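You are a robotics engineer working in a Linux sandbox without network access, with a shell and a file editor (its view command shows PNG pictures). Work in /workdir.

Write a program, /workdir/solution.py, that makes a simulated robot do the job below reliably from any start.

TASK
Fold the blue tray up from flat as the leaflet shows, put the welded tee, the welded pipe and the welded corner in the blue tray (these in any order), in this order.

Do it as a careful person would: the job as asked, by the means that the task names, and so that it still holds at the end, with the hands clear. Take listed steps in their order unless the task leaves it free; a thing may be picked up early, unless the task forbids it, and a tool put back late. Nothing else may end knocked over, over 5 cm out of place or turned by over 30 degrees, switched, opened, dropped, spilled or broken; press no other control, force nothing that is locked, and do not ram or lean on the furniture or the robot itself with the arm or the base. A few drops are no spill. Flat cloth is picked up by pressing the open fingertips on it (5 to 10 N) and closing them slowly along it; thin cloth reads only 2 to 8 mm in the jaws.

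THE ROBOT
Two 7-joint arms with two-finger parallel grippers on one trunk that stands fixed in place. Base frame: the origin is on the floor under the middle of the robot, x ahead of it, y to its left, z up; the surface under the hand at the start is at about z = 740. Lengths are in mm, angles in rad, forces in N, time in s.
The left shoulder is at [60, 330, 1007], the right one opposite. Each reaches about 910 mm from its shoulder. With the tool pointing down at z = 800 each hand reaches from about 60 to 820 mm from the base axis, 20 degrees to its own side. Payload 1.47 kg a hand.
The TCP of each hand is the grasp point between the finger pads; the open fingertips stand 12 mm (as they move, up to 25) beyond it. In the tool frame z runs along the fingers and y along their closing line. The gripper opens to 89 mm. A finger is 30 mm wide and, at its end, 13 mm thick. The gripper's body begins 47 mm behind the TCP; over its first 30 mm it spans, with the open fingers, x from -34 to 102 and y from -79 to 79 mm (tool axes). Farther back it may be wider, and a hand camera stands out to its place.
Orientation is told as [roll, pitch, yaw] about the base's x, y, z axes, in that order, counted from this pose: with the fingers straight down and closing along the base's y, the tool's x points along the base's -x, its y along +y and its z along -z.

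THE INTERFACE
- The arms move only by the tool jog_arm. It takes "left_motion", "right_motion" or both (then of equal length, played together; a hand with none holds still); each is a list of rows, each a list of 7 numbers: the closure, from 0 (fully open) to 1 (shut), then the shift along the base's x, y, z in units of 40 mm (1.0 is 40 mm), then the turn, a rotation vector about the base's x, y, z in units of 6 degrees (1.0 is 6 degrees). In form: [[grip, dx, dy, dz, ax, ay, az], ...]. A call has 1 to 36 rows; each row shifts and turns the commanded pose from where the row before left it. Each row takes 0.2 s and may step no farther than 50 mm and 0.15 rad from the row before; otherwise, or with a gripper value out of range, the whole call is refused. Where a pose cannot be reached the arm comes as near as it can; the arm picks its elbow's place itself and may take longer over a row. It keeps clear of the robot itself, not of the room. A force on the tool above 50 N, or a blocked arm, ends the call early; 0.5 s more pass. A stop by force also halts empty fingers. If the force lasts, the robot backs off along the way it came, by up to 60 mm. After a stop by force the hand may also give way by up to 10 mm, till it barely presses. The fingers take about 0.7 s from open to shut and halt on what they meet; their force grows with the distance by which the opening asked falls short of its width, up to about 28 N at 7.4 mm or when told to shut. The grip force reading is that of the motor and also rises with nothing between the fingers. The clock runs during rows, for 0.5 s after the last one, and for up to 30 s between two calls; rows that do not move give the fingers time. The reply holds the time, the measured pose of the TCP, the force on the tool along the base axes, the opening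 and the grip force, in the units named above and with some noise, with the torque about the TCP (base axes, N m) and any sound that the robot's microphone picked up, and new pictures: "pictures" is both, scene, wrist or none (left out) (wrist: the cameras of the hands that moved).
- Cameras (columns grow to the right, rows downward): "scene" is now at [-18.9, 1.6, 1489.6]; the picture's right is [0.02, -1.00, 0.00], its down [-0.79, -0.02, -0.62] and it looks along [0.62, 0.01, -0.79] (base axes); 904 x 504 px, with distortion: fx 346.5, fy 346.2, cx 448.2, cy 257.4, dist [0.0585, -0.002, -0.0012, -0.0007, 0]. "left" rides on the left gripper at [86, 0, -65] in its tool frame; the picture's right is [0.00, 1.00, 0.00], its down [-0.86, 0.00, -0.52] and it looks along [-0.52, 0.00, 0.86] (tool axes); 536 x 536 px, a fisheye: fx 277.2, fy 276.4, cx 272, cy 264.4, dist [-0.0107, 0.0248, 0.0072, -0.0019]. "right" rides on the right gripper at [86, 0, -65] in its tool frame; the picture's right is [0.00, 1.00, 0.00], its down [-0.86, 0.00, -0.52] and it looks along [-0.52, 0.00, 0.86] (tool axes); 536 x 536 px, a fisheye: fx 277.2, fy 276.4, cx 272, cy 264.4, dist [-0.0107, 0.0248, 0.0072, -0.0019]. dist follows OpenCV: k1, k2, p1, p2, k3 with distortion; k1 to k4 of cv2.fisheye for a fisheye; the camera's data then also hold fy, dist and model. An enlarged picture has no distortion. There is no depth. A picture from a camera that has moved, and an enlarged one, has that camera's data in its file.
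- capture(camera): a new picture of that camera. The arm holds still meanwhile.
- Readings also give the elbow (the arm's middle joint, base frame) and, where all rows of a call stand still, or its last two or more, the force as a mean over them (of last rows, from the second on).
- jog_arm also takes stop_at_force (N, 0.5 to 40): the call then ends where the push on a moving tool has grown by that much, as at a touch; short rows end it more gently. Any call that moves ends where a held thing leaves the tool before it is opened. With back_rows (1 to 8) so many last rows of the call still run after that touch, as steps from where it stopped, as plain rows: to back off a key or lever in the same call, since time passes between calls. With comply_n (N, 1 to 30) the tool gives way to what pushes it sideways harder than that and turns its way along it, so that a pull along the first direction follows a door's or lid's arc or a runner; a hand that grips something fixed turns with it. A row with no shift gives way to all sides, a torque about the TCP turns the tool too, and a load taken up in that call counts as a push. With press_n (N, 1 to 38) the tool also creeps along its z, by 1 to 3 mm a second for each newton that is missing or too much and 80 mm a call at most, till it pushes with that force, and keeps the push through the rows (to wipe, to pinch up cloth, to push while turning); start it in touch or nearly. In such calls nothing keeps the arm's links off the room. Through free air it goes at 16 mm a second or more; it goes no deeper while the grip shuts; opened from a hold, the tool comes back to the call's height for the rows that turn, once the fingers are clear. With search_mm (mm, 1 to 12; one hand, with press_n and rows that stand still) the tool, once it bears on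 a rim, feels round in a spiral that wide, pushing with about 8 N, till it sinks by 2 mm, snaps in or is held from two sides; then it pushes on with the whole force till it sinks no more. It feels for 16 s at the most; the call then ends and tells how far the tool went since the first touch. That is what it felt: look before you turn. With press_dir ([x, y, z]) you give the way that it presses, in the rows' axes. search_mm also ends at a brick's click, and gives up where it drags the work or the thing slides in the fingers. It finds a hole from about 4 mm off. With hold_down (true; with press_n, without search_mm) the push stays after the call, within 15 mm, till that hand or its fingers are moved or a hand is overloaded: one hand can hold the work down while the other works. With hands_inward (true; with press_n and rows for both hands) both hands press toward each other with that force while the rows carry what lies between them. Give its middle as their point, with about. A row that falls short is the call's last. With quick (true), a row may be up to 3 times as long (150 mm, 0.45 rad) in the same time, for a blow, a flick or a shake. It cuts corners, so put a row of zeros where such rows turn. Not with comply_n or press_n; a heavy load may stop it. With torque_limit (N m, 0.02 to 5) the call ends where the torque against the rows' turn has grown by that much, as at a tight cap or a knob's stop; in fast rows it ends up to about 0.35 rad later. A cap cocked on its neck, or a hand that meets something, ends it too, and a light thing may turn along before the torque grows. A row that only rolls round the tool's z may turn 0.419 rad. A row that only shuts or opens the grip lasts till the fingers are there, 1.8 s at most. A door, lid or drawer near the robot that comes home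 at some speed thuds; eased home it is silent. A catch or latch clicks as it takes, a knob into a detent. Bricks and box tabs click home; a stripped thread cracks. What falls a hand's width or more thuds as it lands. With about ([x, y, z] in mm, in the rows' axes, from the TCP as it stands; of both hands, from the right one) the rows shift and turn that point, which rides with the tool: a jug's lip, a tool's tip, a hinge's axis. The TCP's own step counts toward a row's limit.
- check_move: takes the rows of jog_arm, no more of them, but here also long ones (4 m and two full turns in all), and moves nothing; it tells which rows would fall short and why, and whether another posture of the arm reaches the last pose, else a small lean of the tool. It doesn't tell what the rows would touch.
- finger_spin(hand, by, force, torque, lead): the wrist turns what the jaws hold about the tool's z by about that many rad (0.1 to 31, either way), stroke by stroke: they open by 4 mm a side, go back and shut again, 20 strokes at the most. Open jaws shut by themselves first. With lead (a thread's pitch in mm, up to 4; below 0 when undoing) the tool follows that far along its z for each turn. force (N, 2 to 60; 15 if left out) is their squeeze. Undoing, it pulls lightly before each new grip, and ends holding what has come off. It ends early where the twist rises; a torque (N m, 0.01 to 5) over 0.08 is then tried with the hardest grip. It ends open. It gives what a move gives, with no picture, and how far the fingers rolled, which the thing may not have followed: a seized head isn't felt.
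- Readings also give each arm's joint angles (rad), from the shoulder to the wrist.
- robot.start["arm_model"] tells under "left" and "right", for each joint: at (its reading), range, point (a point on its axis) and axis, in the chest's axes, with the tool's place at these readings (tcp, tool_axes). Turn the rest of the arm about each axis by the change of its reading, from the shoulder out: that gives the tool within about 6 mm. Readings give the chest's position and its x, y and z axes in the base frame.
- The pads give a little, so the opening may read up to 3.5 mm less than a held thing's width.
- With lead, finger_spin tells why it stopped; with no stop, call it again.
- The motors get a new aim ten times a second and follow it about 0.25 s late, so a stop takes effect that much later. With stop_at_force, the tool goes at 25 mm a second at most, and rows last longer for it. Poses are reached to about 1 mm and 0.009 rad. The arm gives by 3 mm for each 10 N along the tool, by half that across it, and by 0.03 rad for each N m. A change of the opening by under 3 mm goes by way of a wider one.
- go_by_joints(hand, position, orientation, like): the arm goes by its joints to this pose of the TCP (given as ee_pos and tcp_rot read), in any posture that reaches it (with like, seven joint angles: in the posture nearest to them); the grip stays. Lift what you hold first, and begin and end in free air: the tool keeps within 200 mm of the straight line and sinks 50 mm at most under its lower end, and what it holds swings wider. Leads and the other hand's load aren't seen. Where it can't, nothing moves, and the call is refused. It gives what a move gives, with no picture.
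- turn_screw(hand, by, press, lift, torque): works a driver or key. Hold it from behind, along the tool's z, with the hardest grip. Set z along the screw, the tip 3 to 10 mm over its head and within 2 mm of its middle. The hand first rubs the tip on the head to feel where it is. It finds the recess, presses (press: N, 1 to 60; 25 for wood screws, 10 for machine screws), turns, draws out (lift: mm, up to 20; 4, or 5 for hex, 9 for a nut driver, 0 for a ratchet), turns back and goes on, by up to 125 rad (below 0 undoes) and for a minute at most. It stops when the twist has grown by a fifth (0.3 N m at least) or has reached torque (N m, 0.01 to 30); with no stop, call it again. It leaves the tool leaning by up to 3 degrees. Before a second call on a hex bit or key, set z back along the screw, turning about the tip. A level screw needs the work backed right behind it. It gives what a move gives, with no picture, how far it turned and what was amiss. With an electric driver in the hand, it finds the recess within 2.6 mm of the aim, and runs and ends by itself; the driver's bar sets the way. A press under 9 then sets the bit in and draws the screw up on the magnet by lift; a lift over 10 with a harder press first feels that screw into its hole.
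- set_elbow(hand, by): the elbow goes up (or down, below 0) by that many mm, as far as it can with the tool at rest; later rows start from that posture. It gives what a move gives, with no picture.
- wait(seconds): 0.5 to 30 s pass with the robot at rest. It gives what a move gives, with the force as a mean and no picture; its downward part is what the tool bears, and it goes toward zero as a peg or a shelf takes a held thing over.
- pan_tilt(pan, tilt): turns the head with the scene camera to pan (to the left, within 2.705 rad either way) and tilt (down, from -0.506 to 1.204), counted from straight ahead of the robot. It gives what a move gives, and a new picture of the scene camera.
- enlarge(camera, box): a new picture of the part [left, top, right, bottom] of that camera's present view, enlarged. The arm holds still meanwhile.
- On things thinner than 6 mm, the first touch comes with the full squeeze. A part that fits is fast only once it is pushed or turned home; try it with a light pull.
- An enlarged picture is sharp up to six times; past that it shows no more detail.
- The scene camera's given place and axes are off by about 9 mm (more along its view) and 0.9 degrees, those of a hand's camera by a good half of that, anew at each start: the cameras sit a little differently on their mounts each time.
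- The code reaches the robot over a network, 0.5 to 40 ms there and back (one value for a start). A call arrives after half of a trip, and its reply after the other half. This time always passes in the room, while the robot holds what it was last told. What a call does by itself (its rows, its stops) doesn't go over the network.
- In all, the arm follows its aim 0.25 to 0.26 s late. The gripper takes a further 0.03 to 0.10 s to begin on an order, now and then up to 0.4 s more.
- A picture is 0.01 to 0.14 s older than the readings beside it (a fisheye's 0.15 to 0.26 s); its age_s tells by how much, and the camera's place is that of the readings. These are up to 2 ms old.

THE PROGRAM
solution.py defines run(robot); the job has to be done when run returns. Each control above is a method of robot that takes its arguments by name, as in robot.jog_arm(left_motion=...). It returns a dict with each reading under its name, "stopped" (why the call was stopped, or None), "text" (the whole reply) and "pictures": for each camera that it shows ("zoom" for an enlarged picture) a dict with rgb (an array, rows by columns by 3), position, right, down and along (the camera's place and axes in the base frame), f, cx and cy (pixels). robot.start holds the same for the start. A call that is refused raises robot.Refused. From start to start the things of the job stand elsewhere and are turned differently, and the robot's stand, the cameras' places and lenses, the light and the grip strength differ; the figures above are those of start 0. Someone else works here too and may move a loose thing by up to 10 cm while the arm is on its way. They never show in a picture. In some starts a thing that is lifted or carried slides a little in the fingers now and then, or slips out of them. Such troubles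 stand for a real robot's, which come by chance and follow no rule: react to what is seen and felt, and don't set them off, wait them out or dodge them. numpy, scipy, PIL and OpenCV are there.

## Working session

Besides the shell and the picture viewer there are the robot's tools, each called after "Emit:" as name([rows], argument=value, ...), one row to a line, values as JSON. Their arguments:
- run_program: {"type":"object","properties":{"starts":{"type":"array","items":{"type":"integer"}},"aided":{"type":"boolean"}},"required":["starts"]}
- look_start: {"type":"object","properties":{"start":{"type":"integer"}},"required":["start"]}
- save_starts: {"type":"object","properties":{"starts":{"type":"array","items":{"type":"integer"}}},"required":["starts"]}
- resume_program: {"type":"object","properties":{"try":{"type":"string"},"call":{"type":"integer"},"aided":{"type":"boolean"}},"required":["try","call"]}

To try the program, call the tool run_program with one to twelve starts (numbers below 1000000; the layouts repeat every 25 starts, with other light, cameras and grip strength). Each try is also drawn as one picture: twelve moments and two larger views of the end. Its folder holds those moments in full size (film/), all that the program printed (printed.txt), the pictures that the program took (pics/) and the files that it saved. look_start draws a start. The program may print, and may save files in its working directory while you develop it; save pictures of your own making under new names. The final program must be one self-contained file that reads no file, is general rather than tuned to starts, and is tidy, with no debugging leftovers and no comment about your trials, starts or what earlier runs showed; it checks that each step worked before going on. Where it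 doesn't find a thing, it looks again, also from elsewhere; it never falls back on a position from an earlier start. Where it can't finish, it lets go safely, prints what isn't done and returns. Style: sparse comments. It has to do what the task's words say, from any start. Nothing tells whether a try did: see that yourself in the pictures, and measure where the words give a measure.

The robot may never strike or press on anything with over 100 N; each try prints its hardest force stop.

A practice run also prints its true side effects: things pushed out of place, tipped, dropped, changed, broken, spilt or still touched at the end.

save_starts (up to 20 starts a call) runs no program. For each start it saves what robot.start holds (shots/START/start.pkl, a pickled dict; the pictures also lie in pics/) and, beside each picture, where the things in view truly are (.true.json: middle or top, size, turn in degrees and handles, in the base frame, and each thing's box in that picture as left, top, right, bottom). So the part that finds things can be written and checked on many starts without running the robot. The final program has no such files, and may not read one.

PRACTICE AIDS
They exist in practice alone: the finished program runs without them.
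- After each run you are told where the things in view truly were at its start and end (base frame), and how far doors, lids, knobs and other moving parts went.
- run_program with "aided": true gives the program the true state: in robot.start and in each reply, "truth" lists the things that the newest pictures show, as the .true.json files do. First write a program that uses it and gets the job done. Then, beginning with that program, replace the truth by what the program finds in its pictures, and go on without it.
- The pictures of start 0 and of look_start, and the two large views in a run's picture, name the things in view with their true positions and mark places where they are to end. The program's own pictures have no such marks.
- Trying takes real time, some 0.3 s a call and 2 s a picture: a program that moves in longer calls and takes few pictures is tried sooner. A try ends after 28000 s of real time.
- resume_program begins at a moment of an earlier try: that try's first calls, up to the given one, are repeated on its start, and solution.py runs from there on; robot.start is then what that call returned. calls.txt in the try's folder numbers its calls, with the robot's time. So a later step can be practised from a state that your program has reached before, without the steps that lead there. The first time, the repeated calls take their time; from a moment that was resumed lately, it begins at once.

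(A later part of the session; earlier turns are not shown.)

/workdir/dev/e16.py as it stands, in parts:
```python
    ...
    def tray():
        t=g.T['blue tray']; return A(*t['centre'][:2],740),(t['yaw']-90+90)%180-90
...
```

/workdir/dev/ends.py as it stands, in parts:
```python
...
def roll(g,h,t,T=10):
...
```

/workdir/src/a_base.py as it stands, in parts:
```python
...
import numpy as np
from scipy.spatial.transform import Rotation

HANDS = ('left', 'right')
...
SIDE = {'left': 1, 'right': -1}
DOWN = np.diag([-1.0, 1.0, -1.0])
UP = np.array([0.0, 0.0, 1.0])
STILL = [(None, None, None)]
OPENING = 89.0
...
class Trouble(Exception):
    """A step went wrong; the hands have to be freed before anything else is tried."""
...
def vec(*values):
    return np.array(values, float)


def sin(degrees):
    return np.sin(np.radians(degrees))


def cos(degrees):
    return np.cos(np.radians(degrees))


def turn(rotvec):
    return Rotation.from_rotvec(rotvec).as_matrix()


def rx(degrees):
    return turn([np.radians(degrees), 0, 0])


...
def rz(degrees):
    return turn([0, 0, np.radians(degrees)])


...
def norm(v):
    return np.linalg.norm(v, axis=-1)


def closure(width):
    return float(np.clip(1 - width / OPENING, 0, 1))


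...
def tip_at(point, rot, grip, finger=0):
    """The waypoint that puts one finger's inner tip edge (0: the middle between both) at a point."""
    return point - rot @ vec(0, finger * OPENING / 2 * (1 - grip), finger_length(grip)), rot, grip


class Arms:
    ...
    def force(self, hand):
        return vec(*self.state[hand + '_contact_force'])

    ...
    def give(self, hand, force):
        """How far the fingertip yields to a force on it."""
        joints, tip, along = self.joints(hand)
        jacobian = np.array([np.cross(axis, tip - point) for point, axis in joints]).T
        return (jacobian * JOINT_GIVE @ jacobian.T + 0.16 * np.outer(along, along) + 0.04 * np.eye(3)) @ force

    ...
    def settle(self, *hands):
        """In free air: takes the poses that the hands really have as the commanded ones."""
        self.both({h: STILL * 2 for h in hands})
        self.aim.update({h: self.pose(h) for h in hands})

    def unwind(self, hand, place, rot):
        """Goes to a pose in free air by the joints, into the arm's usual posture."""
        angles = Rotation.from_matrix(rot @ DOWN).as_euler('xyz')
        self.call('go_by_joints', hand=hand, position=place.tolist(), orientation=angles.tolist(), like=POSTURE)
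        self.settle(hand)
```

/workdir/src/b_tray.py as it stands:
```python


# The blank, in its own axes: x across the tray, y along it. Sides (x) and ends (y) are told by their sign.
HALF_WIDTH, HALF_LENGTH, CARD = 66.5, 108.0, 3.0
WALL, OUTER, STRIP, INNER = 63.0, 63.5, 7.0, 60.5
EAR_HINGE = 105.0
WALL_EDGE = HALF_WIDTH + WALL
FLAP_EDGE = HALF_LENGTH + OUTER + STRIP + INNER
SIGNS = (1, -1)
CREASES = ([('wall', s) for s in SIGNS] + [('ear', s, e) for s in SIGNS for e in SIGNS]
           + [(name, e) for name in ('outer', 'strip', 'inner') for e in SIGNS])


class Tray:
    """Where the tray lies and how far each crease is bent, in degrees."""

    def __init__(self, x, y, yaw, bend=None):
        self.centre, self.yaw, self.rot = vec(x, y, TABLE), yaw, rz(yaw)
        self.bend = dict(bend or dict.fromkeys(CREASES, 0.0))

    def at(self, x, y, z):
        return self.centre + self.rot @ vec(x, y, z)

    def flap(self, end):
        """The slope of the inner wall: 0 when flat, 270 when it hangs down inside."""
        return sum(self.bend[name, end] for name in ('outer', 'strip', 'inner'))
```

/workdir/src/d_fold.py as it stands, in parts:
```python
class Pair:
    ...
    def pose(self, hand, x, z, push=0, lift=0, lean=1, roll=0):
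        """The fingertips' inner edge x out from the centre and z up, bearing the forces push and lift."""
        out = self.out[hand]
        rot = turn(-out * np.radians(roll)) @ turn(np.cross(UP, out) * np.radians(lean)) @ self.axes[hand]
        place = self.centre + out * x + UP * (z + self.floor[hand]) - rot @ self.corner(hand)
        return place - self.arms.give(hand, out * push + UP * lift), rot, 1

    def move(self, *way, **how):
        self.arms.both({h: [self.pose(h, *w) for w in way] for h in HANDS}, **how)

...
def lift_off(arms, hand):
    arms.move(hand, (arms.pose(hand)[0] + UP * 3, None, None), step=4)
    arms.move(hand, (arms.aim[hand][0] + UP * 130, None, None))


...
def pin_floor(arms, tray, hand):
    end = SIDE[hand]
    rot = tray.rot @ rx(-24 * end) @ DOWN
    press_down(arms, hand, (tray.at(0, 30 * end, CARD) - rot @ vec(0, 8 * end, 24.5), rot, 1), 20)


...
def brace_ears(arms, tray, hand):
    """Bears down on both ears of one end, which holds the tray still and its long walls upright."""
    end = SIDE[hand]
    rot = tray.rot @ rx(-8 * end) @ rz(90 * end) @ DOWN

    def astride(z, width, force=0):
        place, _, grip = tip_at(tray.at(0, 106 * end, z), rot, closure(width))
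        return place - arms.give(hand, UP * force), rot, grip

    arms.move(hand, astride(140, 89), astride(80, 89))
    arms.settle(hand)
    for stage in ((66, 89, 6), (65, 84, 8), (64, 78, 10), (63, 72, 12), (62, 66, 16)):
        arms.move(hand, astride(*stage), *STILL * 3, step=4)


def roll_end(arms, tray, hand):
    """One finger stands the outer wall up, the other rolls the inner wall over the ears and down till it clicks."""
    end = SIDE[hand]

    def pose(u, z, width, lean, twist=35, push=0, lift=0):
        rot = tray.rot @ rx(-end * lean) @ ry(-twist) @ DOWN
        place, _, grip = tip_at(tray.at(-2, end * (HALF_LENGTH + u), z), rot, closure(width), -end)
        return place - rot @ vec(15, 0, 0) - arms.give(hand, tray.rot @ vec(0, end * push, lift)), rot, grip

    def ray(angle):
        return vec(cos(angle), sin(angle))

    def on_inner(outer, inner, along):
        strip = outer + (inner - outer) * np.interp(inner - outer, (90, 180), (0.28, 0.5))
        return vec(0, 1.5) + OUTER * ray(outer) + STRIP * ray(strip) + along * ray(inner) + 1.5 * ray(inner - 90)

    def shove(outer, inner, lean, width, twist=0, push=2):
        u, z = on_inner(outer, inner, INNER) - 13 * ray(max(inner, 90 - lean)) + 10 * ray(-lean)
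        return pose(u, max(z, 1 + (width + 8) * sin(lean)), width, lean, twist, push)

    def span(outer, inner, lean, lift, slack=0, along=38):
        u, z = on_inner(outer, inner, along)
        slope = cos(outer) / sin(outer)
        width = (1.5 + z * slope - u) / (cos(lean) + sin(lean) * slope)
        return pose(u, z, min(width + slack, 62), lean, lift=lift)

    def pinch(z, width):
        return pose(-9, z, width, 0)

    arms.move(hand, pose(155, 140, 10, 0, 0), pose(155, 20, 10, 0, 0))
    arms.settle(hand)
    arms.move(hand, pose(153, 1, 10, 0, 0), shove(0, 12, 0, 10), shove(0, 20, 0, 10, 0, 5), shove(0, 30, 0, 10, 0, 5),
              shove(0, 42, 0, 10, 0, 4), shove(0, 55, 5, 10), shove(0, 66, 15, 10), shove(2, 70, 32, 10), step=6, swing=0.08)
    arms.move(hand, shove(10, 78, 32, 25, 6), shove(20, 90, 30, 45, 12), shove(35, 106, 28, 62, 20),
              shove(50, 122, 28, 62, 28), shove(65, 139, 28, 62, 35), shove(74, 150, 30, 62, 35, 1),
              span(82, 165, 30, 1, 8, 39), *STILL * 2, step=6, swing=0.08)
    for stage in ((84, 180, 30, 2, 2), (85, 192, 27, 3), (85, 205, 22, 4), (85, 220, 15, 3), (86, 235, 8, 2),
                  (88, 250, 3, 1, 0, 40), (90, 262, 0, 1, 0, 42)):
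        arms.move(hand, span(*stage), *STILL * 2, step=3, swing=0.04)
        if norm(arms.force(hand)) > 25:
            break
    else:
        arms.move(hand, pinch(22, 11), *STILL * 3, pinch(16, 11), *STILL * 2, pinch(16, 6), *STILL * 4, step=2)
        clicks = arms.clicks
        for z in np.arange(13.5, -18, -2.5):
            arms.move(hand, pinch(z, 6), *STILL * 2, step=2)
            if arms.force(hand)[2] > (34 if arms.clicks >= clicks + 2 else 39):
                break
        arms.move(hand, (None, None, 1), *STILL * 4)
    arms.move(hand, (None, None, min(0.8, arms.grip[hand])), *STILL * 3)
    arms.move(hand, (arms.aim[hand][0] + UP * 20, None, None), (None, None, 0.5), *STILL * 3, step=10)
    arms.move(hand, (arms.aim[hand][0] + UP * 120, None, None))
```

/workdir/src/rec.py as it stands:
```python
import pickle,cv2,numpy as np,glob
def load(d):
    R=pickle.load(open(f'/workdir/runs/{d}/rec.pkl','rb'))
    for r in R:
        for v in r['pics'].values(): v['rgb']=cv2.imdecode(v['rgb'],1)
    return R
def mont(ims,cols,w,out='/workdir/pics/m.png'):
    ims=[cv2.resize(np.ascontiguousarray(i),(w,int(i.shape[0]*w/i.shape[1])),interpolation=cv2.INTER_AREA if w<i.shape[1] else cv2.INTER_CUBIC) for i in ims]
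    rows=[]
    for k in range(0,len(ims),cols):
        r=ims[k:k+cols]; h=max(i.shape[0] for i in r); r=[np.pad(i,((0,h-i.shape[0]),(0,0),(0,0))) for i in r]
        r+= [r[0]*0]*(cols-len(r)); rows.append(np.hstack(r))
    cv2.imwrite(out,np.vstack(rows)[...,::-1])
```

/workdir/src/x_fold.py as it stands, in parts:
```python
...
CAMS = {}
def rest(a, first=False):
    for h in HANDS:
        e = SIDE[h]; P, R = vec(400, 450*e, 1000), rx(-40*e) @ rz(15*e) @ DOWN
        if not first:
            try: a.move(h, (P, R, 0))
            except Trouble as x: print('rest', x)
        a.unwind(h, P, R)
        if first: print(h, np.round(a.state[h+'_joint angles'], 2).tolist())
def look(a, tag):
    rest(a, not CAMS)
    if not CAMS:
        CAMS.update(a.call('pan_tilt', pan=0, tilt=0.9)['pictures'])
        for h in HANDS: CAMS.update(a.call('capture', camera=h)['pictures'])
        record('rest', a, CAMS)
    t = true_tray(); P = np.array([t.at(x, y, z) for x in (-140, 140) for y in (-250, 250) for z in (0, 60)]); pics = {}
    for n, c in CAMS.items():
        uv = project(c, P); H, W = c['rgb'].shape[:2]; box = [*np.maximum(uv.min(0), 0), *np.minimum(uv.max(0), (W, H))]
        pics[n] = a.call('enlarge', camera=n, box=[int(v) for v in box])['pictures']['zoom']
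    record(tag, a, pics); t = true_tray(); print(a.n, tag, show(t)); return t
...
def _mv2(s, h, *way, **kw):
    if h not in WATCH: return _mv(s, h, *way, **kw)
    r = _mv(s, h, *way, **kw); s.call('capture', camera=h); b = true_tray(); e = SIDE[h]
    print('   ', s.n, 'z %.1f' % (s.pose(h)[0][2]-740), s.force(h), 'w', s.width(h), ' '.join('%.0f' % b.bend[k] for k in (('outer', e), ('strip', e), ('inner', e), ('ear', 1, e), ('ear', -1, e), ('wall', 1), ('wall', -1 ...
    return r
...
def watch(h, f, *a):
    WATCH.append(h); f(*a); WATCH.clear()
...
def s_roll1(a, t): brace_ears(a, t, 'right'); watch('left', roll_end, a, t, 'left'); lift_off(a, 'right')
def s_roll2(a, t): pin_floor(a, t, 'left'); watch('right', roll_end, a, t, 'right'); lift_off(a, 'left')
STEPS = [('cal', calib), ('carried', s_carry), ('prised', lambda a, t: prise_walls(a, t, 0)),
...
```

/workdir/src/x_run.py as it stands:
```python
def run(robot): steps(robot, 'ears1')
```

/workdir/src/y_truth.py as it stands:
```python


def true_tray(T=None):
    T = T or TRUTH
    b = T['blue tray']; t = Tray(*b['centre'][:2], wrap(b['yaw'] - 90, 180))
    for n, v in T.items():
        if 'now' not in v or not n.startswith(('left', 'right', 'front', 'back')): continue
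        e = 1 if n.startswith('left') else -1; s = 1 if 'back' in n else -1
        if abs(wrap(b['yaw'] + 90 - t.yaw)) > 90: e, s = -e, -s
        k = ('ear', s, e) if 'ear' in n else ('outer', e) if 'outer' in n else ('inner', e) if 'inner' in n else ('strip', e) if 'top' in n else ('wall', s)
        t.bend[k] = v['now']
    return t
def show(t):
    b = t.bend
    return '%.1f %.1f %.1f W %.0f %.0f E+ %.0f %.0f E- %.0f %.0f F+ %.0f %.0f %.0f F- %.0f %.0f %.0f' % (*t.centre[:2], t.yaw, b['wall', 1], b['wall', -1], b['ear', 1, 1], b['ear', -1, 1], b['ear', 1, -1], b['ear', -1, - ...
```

View /workdir/pics/m.png

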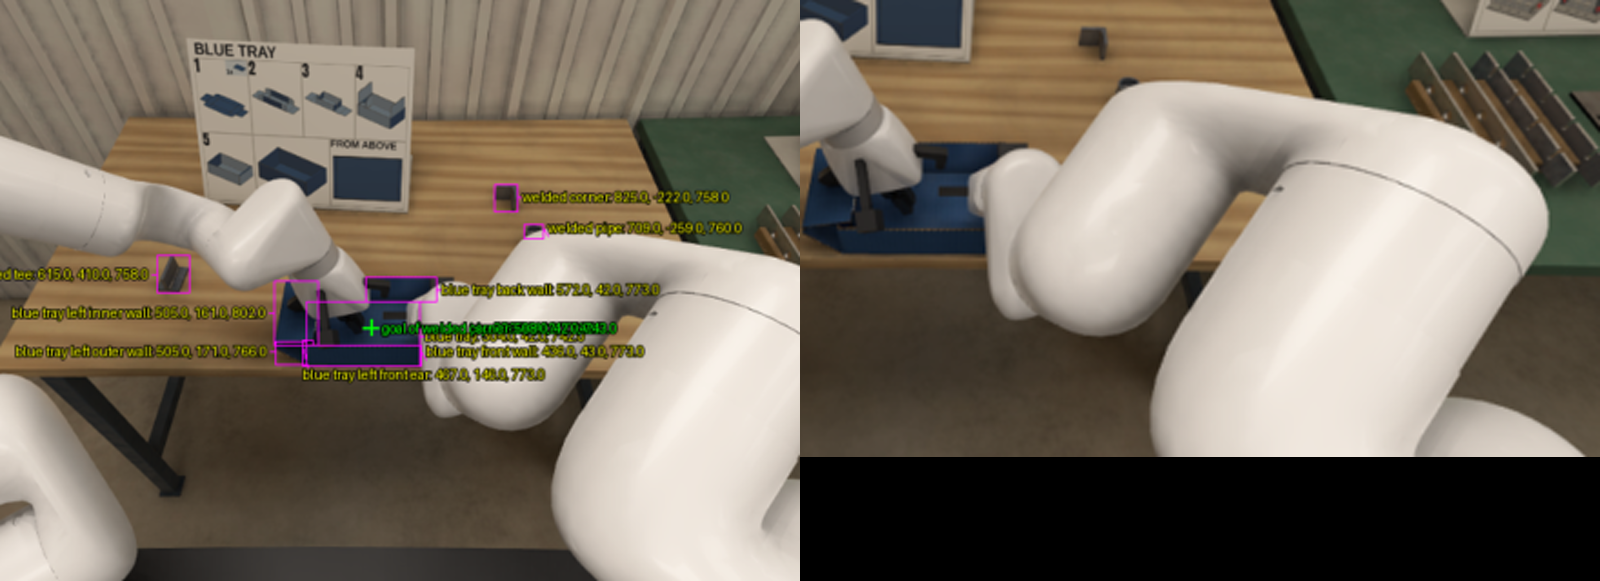

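```bash
cd /workdir/src
python3 - <<'EOF'
s=open('d_fold.py').read()
a=s.index("    arms.move(hand, astride(140, 89)"); b=s.index("def roll_end")
s=s[:a]+'''    sag = {s: WALL * sin(88 - tray.bend['wall', s]) for s in SIGNS}
    arms.move(hand, astride(140, 0), astride(80, 0))
    arms.settle(hand)
    arms.move(hand, astride(66, 0, 6), *STILL * 3, step=4)
    arms.move(hand, astride(65, 0.5, 11), *STILL * 2, astride(64, 1, 16), *STILL * 3, step=4)
    if arms.force(hand)[2] < 4:
        raise Trouble('no ears under the fingers')


def hold_end(arms, tray, hand):
    """Takes a finished end wall between the fingers and bears down on it."""
    end = SIDE[hand]
    place, rot = tray.at(0, 104.7 * end, 50), tray.rot @ DOWN
    arms.move(hand, (place + UP * 100, rot, closure(36)), (place + UP * 45, None, None))
    arms.settle(hand)
    arms.move(hand, (place, rot, None), (None, None, 1), *STILL * 4, step=15)
    if not 5 < arms.width(hand) < 14:
        raise Trouble('no end wall between the fingers')
    arms.move(hand, (place - arms.give(hand, UP * 10), None, None), *STILL, step=4)


def let_go(arms, hand, width):
    arms.move(hand, (None, None, closure(width)), *STILL * 3)
    lift_off(arms, hand)


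'''+s[b:]
s=s.replace('''    def astride(z, width, force=0):
        place, _, grip = tip_at(tray.at(0, 106 * end, z), rot, closure(width))
''','''    def astride(z, share, force=0):
        width = OPENING - share * max(0, sag[1] + sag[-1])
        place, _, grip = tip_at(tray.at((1 - share) * (sag[1] - sag[-1]) / 2, 106 * end, z), rot, closure(width))
''')
a=s.index("    def on_inner("); b=s.index("    def shove(")
s=s[:a]+'''    def on_inner(outer, inner, along):
        strip = outer + 0.29 * (inner - outer)
        return vec(0, 1.5) + OUTER * ray(outer) + STRIP * ray(strip) + along * ray(inner) + 1.5 * ray(inner - 90)

'''+s[b:]
a=s.index("    def span("); b=s.index("    arms.move(hand, pose(155, 140")
s=s[:a]+'''    def span(inner, along, lean, lift, slack=0):
        u, z = on_inner(89, inner, along)
        return pose(u, z, (2.5 - u) / cos(lean) + slack, lean, lift=lift)

    def pinch(z, width):
        return pose(-3.3 - width / 2, z, width, 0)

'''+s[b:]
a=s.index("              shove(50, 122, 28"); b=s.index("    arms.move(hand, (None, None, min(0.8")
s=s[:a]+'''              shove(50, 122, 28, 62, 28), shove(65, 139, 28, 62, 35), shove(78, 152, 30, 62, 35, 1),
              span(165, 38, 30, 1, 10), *STILL * 2, step=6, swing=0.08)
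    for stage in ((180, 36, 30, 2, 2), (192, 33, 27, 3), (205, 30, 22, 3), (220, 26, 15, 2), (235, 22, 8, 1),
                  (250, 19, 3, 0), (260, 17, 0, 0)):
        arms.move(hand, span(*stage), *STILL * 2, step=3, swing=0.04)
        if norm(arms.force(hand)) > 25:
            break
    else:
        arms.move(hand, pinch(52, 7), *STILL * 3, step=2)
        clicks = arms.clicks
        for z in (44, 34, 24, 18, *np.arange(15, -18, -2.5)):
            arms.move(hand, pinch(z, 7), *STILL * 2, step=2)
            if arms.force(hand)[2] > (28 if arms.clicks >= clicks + 2 else 39):
                break
'''+s[b:]
open('d_fold.py','w').write(s)
s=open('x_fold.py').read()
s=s.replace("def s_roll2(a, t): pin_floor(a, t, 'left'); watch('right', roll_end, a, t, 'right'); lift_off(a, 'left')","def s_roll2(a, t): hold_end(a, t, 'left'); watch('right', roll_end, a, t, 'right'); let_go(a, 'left', 36)")
s=s.replace("'w', s.width(h), ' '.join('%.0f' % b.bend[k] for k in (('outer', e), ('strip', e), ('inner', e), ('ear', 1, e), ('ear', -1, e), ('wall', 1), ('wall', -1))), b.centre[:2], b.yaw)","'w', s.width(h), '%.1f %.0f %.1f |' % (b.bend['outer', e], b.bend['strip', e], b.flap(e)), ' '.join('%.0f' % b.bend[k] for k in (('ear', 1, e), ('ear', -1, e), ('wall', 1), ('wall', -1))), '| %d %d %d' % (*b.centre[:2], b.yaw))")
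a=s.index("def rest("); b=s.index("def look(")
s=s[:a]+'''def rest(a, first=False):
    for h in HANDS:
        e = SIDE[h]; P, R = vec(440, 460*e, 1000), rx(-40*e) @ rz(15*e) @ DOWN
        p = a.pose(h)[0]
        if norm(p-P) < 5: continue
        if p[2] < 900: a.move(h, (vec(*p[:2], 900), None, None))
        if not first:
            try: a.move(h, (vec(480, 300*e, 980), None, 0))
            except Trouble as x: print('rest', x)
        a.unwind(h, P, R)
        if first: print(h, np.round(a.state[h+'_joint angles'], 2).tolist())
'''+s[b:]
s=s.replace("t = true_tray(); P = np.array","t = true_tray(); P = np.array")
open('x_fold.py','w').write(s)
EOF
echo "def run(robot): steps(robot, 'roll1')" > x_run.py
./mk.sh a_base.py b_tray.py d_fold.py z_dbg.py y_truth.py x_fold.py x_run.py
```

```text
(no output)
```

Emit:
resume_program(try="052_start6", call=232, aided=true)

```text
start 6: the program ran to its end; ended at 502 s after 25 calls; force stops 1, the hardest at 50 N; side effects: none; picture: runs/056_start6/film.png
truly, at the start (base frame, mm): blue tray middle [556.0, 55.0, 741.0], turned -80.0 degrees; welded tee middle [615.0, 410.0, 758.0], turned -4.0 degrees; blue tray inside top [559.0, 56.0, 743.0], turned -80.0 degrees; welded pipe middle [709.0, -259.0, 760.0], turned -1.0 degrees; welded corner middle [825.0, -222.0, 758.0], turned 88.0 degrees; blue tray left outer wall middle [532.0, 193.0, 741.0], turned to 0.0 degrees (shut 90.0, open 0.0); blue tray left wall top middle [526.0, 227.0, 741.0], turned to 0.0 degrees (shut 90.0, open 0.0); blue tray left inner wall middle [520.0, 261.0, 741.0], turned to 0.0 degrees (shut 90.0, open 0.0); blue tray left front ear middle [437.0, 171.0, 741.0], turned to 0.0 degrees (shut 90.0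, open 0.0); blue tray left back ear middle [628.0, 204.0, 741.0], turned to 0.0 degrees (shut 90.0, open 0.0); blue tray front wall middle [459.0, 38.0, 741.0], turned to 0.0 degrees (shut 90.0, open 0.0); long apron middle [654.0, -701.0, 767.0], turned 0.0 degrees; blue tray back wall middle [652.0, 72.0, 741.0], turned to 0.0 degrees (shut 90.0, open 0.0); long apron middle [654.0, -747.0, 767.0], turned 0.0 degrees; long rib middle [654.0, -793.0, 767.0], turned 0.0 degrees; long rib middle [654.0, -839.0, 767.0], turned 0.0 degrees
truly, at the end (base frame, mm): blue tray middle [499.0, 42.0, 742.0], turned -92.0 degrees; welded tee middle [615.0, 410.0, 758.0], turned -4.0 degrees; blue tray inside top [503.0, 42.0, 743.0], turned -92.0 degrees; welded pipe middle [709.0, -259.0, 760.0], turned -1.0 degrees; welded corner middle [825.0, -222.0, 758.0], turned 88.0 degrees; blue tray left inner wall middle [508.0, 250.0, 749.0], turned to 13.7 degrees (shut 90.0, open 0.0); blue tray left wall top middle [507.0, 216.0, 742.0], turned to -0.4 degrees (shut 90.0, open 0.0); blue tray left front ear middle [462.0, 149.0, 776.0], turned to 89.6 degrees (shut 90.0, open 0.0); blue tray left outer wall middle [506.0, 182.0, 742.0], turned to 0.0 degrees (shut 90.0, open 0.0); blue tray right inner wall middle [490.0, -166.0, 749.0], turned to 12.9 degrees (shut 90.0, open 0.0); long apron middle [654.0, -701.0, 767.0], turned 0.0 degrees; blue tray left back ear middle [546.0, 144.0, 777.0], turned to 91.7 degrees (shut 90.0, open 0.0); blue tray right wall top middle [492.0, -133.0, 742.0], turned to -0.3 degrees (shut 90.0, open 0.0); long apron middle [654.0, -747.0, 767.0], turned 0.0 degrees; blue tray right outer wall middle [493.0, -98.0, 742.0], turned to 0.2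 degrees (shut 90.0, open 0.0)
truly, parts that move: blue tray left outer wall turns from 90 (shut) to 0 (open) degrees: 0 at the start, -0.1 to 1.8 on the way, 0 at the end; blue tray left wall top turns from 90 (shut) to 0 (open) degrees: 0 at the start, -0.4 to 13.9 on the way, -0.4 at the end; blue tray left inner wall turns from 90 (shut) to 0 (open) degrees: 0 at the start, 0 to 36.3 on the way, 13.7 at the end; blue tray left front ear turns from 90 (shut) to 0 (open) degrees: 0 at the start, -1.2 to 151.5 on the way, 89.6 at the end; blue tray left back ear turns from 90 (shut) to 0 (open) degrees: 0 at the start, -1.1 to 154.6 on the way, 91.7 at the end; blue tray front wall turns from 90 (shut) to 0 (open) degrees: 0 at the start, 0 to 89.9 on the way, 80.6 at the end; blue tray back wall turns from 90 (shut) to 0 (open) degrees: 0 at the start, 0 to 92 on the way, 79.8 at the end; blue tray right inner wall turns from 90 (shut) to 0 (open) degrees: -0 at the start, -0 to 34.8 on the way, 12.9 at the end
left [-1.95, 1.04, 1.77, 1.99, -0.31, 1.48, -2.86]
right [-1.93, 1.14, 1.8, 1.98, -0.4, 1.52, -2.78]
10 start 503.0 42.0 -1.0 W 0 0 E+ 92 90 E- 0 0 F+ 0 -0 14 F- 0 -0 13
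TROUBLE no ears under the fingers
25 trouble 499.0 42.0 -2.0 W 80 81 E+ 92 90 E- 90 88 F+ 0 -0 14 F- 0 -0 13
```

```bash
cd /workdir; cut -c1-110 runs/056_start6/printed.txt | head -40
```

```text
left [-1.95, 1.04, 1.77, 1.99, -0.31, 1.48, -2.86]
right [-1.93, 1.14, 1.8, 1.98, -0.4, 1.52, -2.78]
10 start 503.0 42.0 -1.0 W 0 0 E+ 92 90 E- 0 0 F+ 0 -0 14 F- 0 -0 13
TROUBLE no ears under the fingers
25 trouble 499.0 42.0 -2.0 W 80 81 E+ 92 90 E- 90 88 F+ 0 -0 14 F- 0 -0 13
```

```bash
cd /workdir/src
cat >> b_tray.py <<'EOF'

    def changed(self, shift=(0, 0, 0), bend=None):
        return Tray(*(vec(*self.centre[:2], self.yaw) + shift), {**self.bend, **(bend or {})})

    def panels(self):
        """Each panel's origin and its axes: along its crease, away from it, and out of its inner face."""
        x, y, z = self.rot.T

        def hinged(origin, along, out, normal, angle):
            c, s = cos(angle), sin(angle)
            return origin, np.array([along, out * c + normal * s, normal * c - out * s])

        middle = self.centre + z * CARD / 2
        frames = {('floor',): (middle, self.rot.T)}
        for s in SIGNS:
            origin, axes = frames['wall', s] = hinged(middle + s * HALF_WIDTH * x, y, s * x, z, self.bend['wall', s])
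            for e in SIGNS:
                frames['ear', s, e] = hinged(origin + e * EAR_HINGE * y, axes[1], e * y, axes[2], self.bend['ear', s, e])
            origin, axes = middle, np.array([x, s * y, z])
            for name, length in (('outer', HALF_LENGTH), ('strip', OUTER), ('inner', STRIP)):
                origin, axes = frames[name, s] = hinged(origin + length * axes[1], *axes, self.bend[name, s])
        return frames


def rim(corners, spacing=6):
    """Points along a polygon's sides, each with the way that its side runs."""
    corners = np.array(corners, float)
    points = []
    for start, stop in zip(corners, np.roll(corners, -1, axis=0)):
        count = int(norm(stop - start) / spacing)
        points += [[*(start + (stop - start) * (i + 0.5) / count), *(stop - start) / norm(stop - start)]
                   for i in range(count)]
    return np.array(points)


def rectangle(x0, y0, x1, y1):
    return [(x0, y0), (x1, y0), (x1, y1), (x0, y1)]


OUTLINES = {'floor': rectangle(-HALF_WIDTH, -HALF_LENGTH, HALF_WIDTH, HALF_LENGTH),
            'wall': rectangle(-106.3, -1.5, 106.3, WALL),
            'ear': [(3.2, -1.5), (60.9, -1.5), (58.3, 37.5), (45, 62.2), (7.1, 62.2), (3.2, 58.1)],
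            'outer': rectangle(-67.7, -1.5, 67.7, OUTER + 1.3),
            'strip': rectangle(-63.3, -1.5, 63.3, STRIP + 1.5),
            'inner': [(-63.3, 0), (63.3, 0), (60, INNER), (-60, INNER)]}
RIMS = {name: rim(corners) for name, corners in OUTLINES.items()}
RIMS['floor'] = np.vstack([rim(rectangle(35.5 * s - 14, 101.5 * e - 2.4, 35.5 * s + 14, 101.5 * e + 2.4)[::-1])
                           for s in SIGNS for e in SIGNS])
EOF
cat > c_see.py <<'EOF'


class View:
    """An undistorted picture. The mount's error, a turn and a shift in the mount's axes, corrects its place."""

    def __init__(self, camera, picture, mount, error):
        self.camera, self.picture, self.mount = camera, picture, mount
        self.rgb = cv2.GaussianBlur(picture['rgb'].astype(np.float32), (0, 0), 0.8)
        self.total = self.rgb.sum(axis=2) + 30
        self.blue = (self.rgb[..., 2] - self.rgb[..., 0]) / self.total
        self.correct(error)

    def correct(self, error):
        axes = np.array([self.picture[key] for key in ('right', 'down', 'along')])
        self.axes = axes @ (self.mount @ turn(np.radians(error[:3])) @ self.mount.T).T
        self.place = self.picture['position'] + self.mount @ error[3:]

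    def project(self, points):
        local = (points - self.place) @ self.axes.T
        return local[..., :2] / np.maximum(local[..., 2:], 1) * self.picture['f'] + (self.picture['cx'], self.picture['cy'])

    def pixel_size(self, point):
        return (point - self.place) @ self.axes[2] / self.picture['f']

    @staticmethod
    def read(image, pixels):
        """The image at these pixels, NaN outside it."""
        values = map_coordinates(image, [pixels[..., 1].ravel(), pixels[..., 0].ravel()], order=1, cval=np.nan)
        return values.reshape(pixels.shape[:-1])


def rim_points(view, frames, names):
    """The rims of the faces that the panels turn to a camera: points, and the ways that their sides run and face."""
    points, runs, outs = [], [], []
    for name in names:
        (origin, axes), samples = frames[name], RIMS[name[0]]
        face = np.sign((view.place - origin) @ axes[2]) * CARD / 2
        points.append(origin + samples[:, :2] @ axes[:2] + face * axes[2])
        runs.append(samples[:, 2:] @ axes[:2])
        outs.append(samples[:, 2:] @ [-axes[1], axes[0]])
    return np.vstack(points), np.vstack(runs), np.vstack(outs)


def visible_rims(view, frames, names):
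    """The rim points' pixels, their outward normals in the picture, and which of them no other panel hides."""
    points, runs, outs = rim_points(view, frames, names)
    pixels = view.project(points)
    normals = (view.project(points + runs) - pixels)[:, ::-1] * (1, -1)
    normals /= norm(normals)[:, None] + 1e-9
    across = np.sum(normals * (view.project(points + outs) - pixels), axis=1) * view.pixel_size(points)
    seen = np.abs(across) > 0.15
    for name, (origin, axes) in frames.items():
        eye, local = axes @ (view.place - origin), (points - origin) @ axes.T
        share = local[:, 2] / (local[:, 2] - eye[2] + 1e-9)
        hit = local[:, :2] + share[:, None] * (eye[:2] - local[:, :2])
        outline = np.array(OUTLINES[name[0]])
        seen &= ~((share > 0) & (share < 1) & np.all((hit > outline.min(0)) & (hit < outline.max(0)), axis=1))
    return pixels, normals * np.sign(across)[:, None], seen


def edge_evidence(tray, views, names, reach):
    """How many rim points have blue card inside and none outside, looking so many mm to either side."""
    frames, evidence = tray.panels(), 0
    for view in views:
        pixels, normals, seen = visible_rims(view, frames, names or frames)
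        steps = vec(-1, -0.5, -0.2, 0.2, 0.5, 1) * reach / view.pixel_size(tray.centre)
        blue = view.read(np.clip(view.blue, 0, 0.2), pixels[seen, None] + steps[:, None] * normals[seen, None]) / 0.2
        inside = blue[:, :3].mean(axis=1)
        evidence += np.nansum(np.maximum(inside - blue[:, 3:].min(axis=1), 0) * inside - 0.5 * (1 - inside))
    return evidence


def match_edges(tray, view, reach):
    """For the visible rim points, where the blue ends within so many mm: indices, pixels and normals."""
    frames = tray.panels()
    pixels, normals, seen = visible_rims(view, frames, frames)
    span = int(reach / view.pixel_size(tray.centre)) + 3
    steps = np.arange(-span, span + 1.0)
    blue = np.clip(view.read(view.blue, pixels[:, None] + steps[:, None] * normals[:, None]), -0.05, 0.3)
    drop = np.nan_to_num(blue[:, :-2] - blue[:, 2:])
    best = np.argmax(drop[:, 1:-1] * (1 - 0.5 * np.abs(steps[2:-2]) / span), axis=1) + 1
    before, peak, after = (drop[np.arange(len(drop)), best + i] for i in (-1, 0, 1))
    offset = steps[best + 1] + np.clip(0.5 * (before - after) / np.minimum(before - 2 * peak + after, -1e-6), -1, 1)
    found = np.flatnonzero(seen & (peak > 0.05))
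    return found, (pixels + offset[:, None] * normals)[found], normals[found]


def fit_tray(tray, views, errors=None, reaches=(6, 3, 1.5)):
    """Draws the model's rims onto the pictures' edges. Given the mounts' errors, it corrects those too."""
    cameras = list(errors or ())

    def apply(values):
        for view in views if errors else ():
            view.correct(values[3 + len(CREASES):].reshape(-1, 6)[cameras.index(view.camera)])
        return tray.changed(values[:3], dict(zip(CREASES, values[3:])))

    def misfit(values):
        frames = apply(values).panels()
        gaps = [np.sum((view.project(rim_points(view, frames, frames)[0][found]) - pixels) * normals, axis=1)
                * view.pixel_size(tray.centre) / (0.25 * reach) for view, (found, pixels, normals) in zip(views, matches)]
        return np.r_[np.arcsinh(np.hstack(gaps)), (values - prior) / spread]

    prior = np.r_[0, 0, 0, [tray.bend[c] for c in CREASES], np.zeros(6 * len(cameras))]
    spread = np.r_[50, 50, 20, [3 if c[0] == 'strip' else 8 for c in CREASES], [0.6, 0.6, 0.6, 5, 5, 5] * len(cameras)]
    values = np.r_[prior[:3 + len(CREASES)], np.ravel([errors[c] for c in cameras])]
    for reach in reaches:
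        matches = [match_edges(apply(values), view, reach) for view in views]
        values = least_squares(misfit, values, x_scale=spread, max_nfev=6).x
    for camera, error in zip(cameras, values[3 + len(CREASES):].reshape(-1, 6)):
        errors[camera] = error
    return apply(values)


def scan_creases(tray, views):
    """Tries each panel at all its angles, from the floor outward, and keeps the best."""
    def best(options, names):
        return max((tray.changed(bend=bend) for bend in options), key=lambda t: edge_evidence(t, views, names, 3))

    for s in SIGNS:
        tray = best([{('wall', s): a} for a in range(0, 112, 3)], [('wall', s)])
    for e in SIGNS:
        tray = best([{('outer', e): a} for a in range(0, 100, 3)], [('outer', e)])
        tray = best([{('strip', e): max(0, a - 30) * 0.55, ('inner', e): a - max(0, a - 30) * 0.55}
                     for a in range(0, 183, 3)], [('inner', e)])
        for s in SIGNS:
            tray = best([{('ear', s, e): a} for a in range(0, 126, 3)], [('ear', s, e)])
    return tray
EOF
sed -i 's/^from scipy.spatial.transform import Rotation/from scipy.ndimage import map_coordinates\nfrom scipy.optimize import least_squares\nfrom scipy.spatial.transform import Rotation/' a_base.py
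cat > t_load.py <<'EOF'
from rec import *
import time
for f in ('a_base.py','b_tray.py','c_see.py','y_truth.py'): exec(open('/workdir/src/'+f).read())
np.set_printoptions(precision=2,suppress=True,linewidth=200)
def mount(r,cam): return np.eye(3) if cam=='scene' else Rotation.from_euler('xyz',r['state'][cam+'_tcp_rot']).as_matrix()@DOWN
def undist(c):
    if c.get('model')!='fisheye': return c
    K=np.array([[c['f'],0,c['cx']],[0,c['fy'],c['cy']],[0,0,1]]); N=np.array([[260.,0,400],[0,260,400],[0,0,1]])
    return {**c,'rgb':cv2.fisheye.undistortImage(c['rgb'],K,np.array(c['dist']),Knew=N,new_size=(800,800)),'f':260.,'cx':400,'cy':400}
def views(r,err): return [View(k,undist(p),mount(r,k),err[k]) for k,p in r['pics'].items()]
def draw(v,t,reach=1.5):
    im=v.picture['rgb'].copy(); fr=t.panels(); px,n,seen=visible_rims(v,fr,fr); found=match_edges(t,v,reach)[0]
    for i in np.flatnonzero(seen): cv2.circle(im,tuple(np.round(px[i]*16).astype(int)),16,(0,255,0) if i in found else (255,0,0),-1,cv2.LINE_AA,4)
    return im
EOF
cat > t1.py <<'EOF'
exec(open('t_load.py').read())
R=load('051_start6'); err={k:np.zeros(6) for k in ('scene','left','right')}
print({k:(v if k!='rgb' else 0) for k,v in R[1]['pics']['left'].items()}); print({k:(v if k!='rgb' else 0) for k,v in R[0]['pics']['left'].items()})
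V=sum([views(r,err) for r in R if r['tag'] in('start','cal left','cal right')],[])
t0=time.time(); t=Tray(562,50,11)
t=fit_tray(t,V,err,(25,16,10,6,3,1.5,1.5)); print(show(t),err,time.time()-t0)
res={}
for v in V:
    fr=t.panels(); found,px,n=match_edges(t,v,2); P=rim_points(v,fr,fr)[0][found]; g=np.sum((px-v.project(P))*n,1)*v.pixel_size(P)
    lab=[(k[0],tuple(np.round(np.abs(s[2:]) if k[0]!='ear' else s[2:],1).tolist()),int(np.sign(s[2])) if k[0]!='floor' else 0) for k in fr for s in RIMS[k[0]]]
    for i,x in zip(found,g): res.setdefault(lab[i],[]).append(x)
    print(v.camera,len(found),np.median(g).round(2),np.median(np.abs(g)).round(2))
for k,v in res.items(): print(k,len(v),np.percentile(v,[25,50,75]))
for r in R:
    if r['tag'] in('rest','start','cal left','cal right'): continue
    t0=time.time(); W=views(r,err); tr=true_tray(r['truth'])
    t=Tray(*tr.centre[:2]+(1,-1),tr.yaw,t.bend); t=fit_tray(scan_creases(t,W),W)
    print(r['tag'],'%.1fs'%(time.time()-t0)); print('  ',show(t)); print('  ',show(tr))
mont([draw(v,t) for v in W],3,620)
EOF
python3 t1.py
```

```text
{'position': array([ 316.9,  474. , 1064.6]), 'right': array([-0.26,  0.74, -0.62]), 'down': array([0.83, 0.5 , 0.25]), 'along': array([ 0.5 , -0.45, -0.74]), 'f': 622.5, 'cx': 440.7, 'cy': 320.3, 'age_s': 0.201, 'rgb': 0}
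{'position': array([ 316.9,  474. , 1064.6]), 'right': array([-0.26,  0.74, -0.62]), 'down': array([0.83, 0.5 , 0.25]), 'along': array([ 0.5 , -0.45, -0.74]), 'f': 277.2, 'cx': 272.0, 'cy': 264.4, 'fy': 276.4, 'dist': array([-0.01,  0.02,  0.01, -0.  ]), 'model': 'fisheye', 'age_s': 0.222, 'rgb': 0}
556.6 55.2 9.9 W -1 1 E+ -0 -0 E- 0 -0 F+ -0 1 -0 F- 0 -1 0 {'scene': array([-0.03,  0.46,  0.41, 14.92, -0.68, -1.29]), 'left': array([-0.31,  0.58,  0.54, -4.2 ,  8.18,  8.89]), 'right': array([ 0.63, -0.18, -0.1 ,  2.1 ,  0.73, -4.32])} 8.769430160522461
scene 318 -0.01 0.12
left 296 -0.01 0.27
right 253 -0.04 0.28
left 326 -0.24 0.54
left 336 -0.15 0.34
right 308 -0.16 0.42
right 325 -0.3 0.6
('floor', (1.0, 0.0), 0) 191 [-1.47 -0.39  0.02]
('wall', (0.0, 1.0), 0) 28 [-0.32  0.03  0.6 ]
('wall', (1.0, 0.0), -1) 490 [-0.26 -0.08  0.11]
('ear', (-0.1, 1.0), -1) 167 [-0.15  0.04  0.53]
('ear', (-0.5, 0.9), -1) 112 [-0.2  -0.02  0.42]
('ear', (-1.0, 0.0), -1) 168 [-0.36 -0.15  0.01]
('ear', (0.0, -1.0), 0) 116 [-2.09 -1.43 -1.03]
('outer', (1.0, 0.0), 1) 113 [0.21 1.14 1.93]
('outer', (0.0, 1.0), 0) 169 [-1.34 -1.02 -0.33]
('outer', (1.0, 0.0), -1) 26 [-0.65 -0.23 -0.03]
('strip', (0.0, 1.0), 0) 28 [-0.3  -0.17  0.19]
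('inner', (0.1, 1.0), -1) 272 [-0.4  -0.21  0.14]
('inner', (1.0, 0.0), -1) 278 [-0.17  0.12  1.17]
('strip', (1.0, 0.0), -1) 4 [2.81 3.1  3.37]
carried 4.3s
   500.9 40.2 -0.1 W -0 2 E+ -0 0 E- 1 1 F+ 0 0 -1 F- 33 54 59
   500.0 40.0 0.0 W 0 0 E+ 0 0 E- 0 0 F+ 0 0 -0 F- 0 -0 -0
prised 3.9s
   501.5 40.0 -0.1 W 12 13 E+ -1 0 E- -0 1 F+ 39 56 78 F- 26 59 83
   501.0 40.0 0.0 W 11 11 E+ -0 -0 E- 0 -0 F+ 0 0 0 F- -0 0 0
wall 3.6s
   501.5 40.3 0.3 W 82 13 E+ -1 0 E- -1 1 F+ 0 2 -2 F- 28 77 84
   501.0 40.0 0.0 W 83 11 E+ -1 -0 E- -1 -0 F+ -0 0 0 F- 0 0 0
wall 4.2s
   507.2 40.6 0.6 W 85 79 E+ -0 -2 E- -1 -2 F+ 23 60 95 F- -4 70 81
   504.0 40.0 1.0 W 83 81 E+ -1 -1 E- -1 -1 F+ 0 0 0 F- 0 0 0
ears 4.1s
   506.1 40.1 1.0 W 76 75 E+ 60 59 E- 0 -2 F+ -1 65 87 F- 26 58 78
   503.0 40.0 1.0 W 75 76 E+ 60 59 E- -1 -1 F+ 0 0 0 F- 0 0 0
ears 4.4s
   504.4 40.6 0.9 W 76 73 E+ 59 60 E- 65 76 F+ -2 85 94 F- -2 71 105
   502.0 40.0 1.0 W 75 77 E+ 59 59 E- 65 74 F+ -0 0 0 F- -0 0 0
flaps 4.1s
   504.2 38.0 0.7 W 76 72 E+ 59 61 E- 65 76 F+ -2 84 95 F- 0 0 14
   502.0 38.0 1.0 W 75 77 E+ 59 59 E- 65 74 F+ 0 -0 14 F- -0 -0 13
tucked 4.2s
   503.0 37.6 0.7 W 84 80 E+ 59 59 E- 65 75 F+ -1 3 13 F- -1 1 14
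   501.0 37.0 1.0 W 83 81 E+ 59 59 E- 65 74 F+ 0 -0 14 F- 0 -0 13
```

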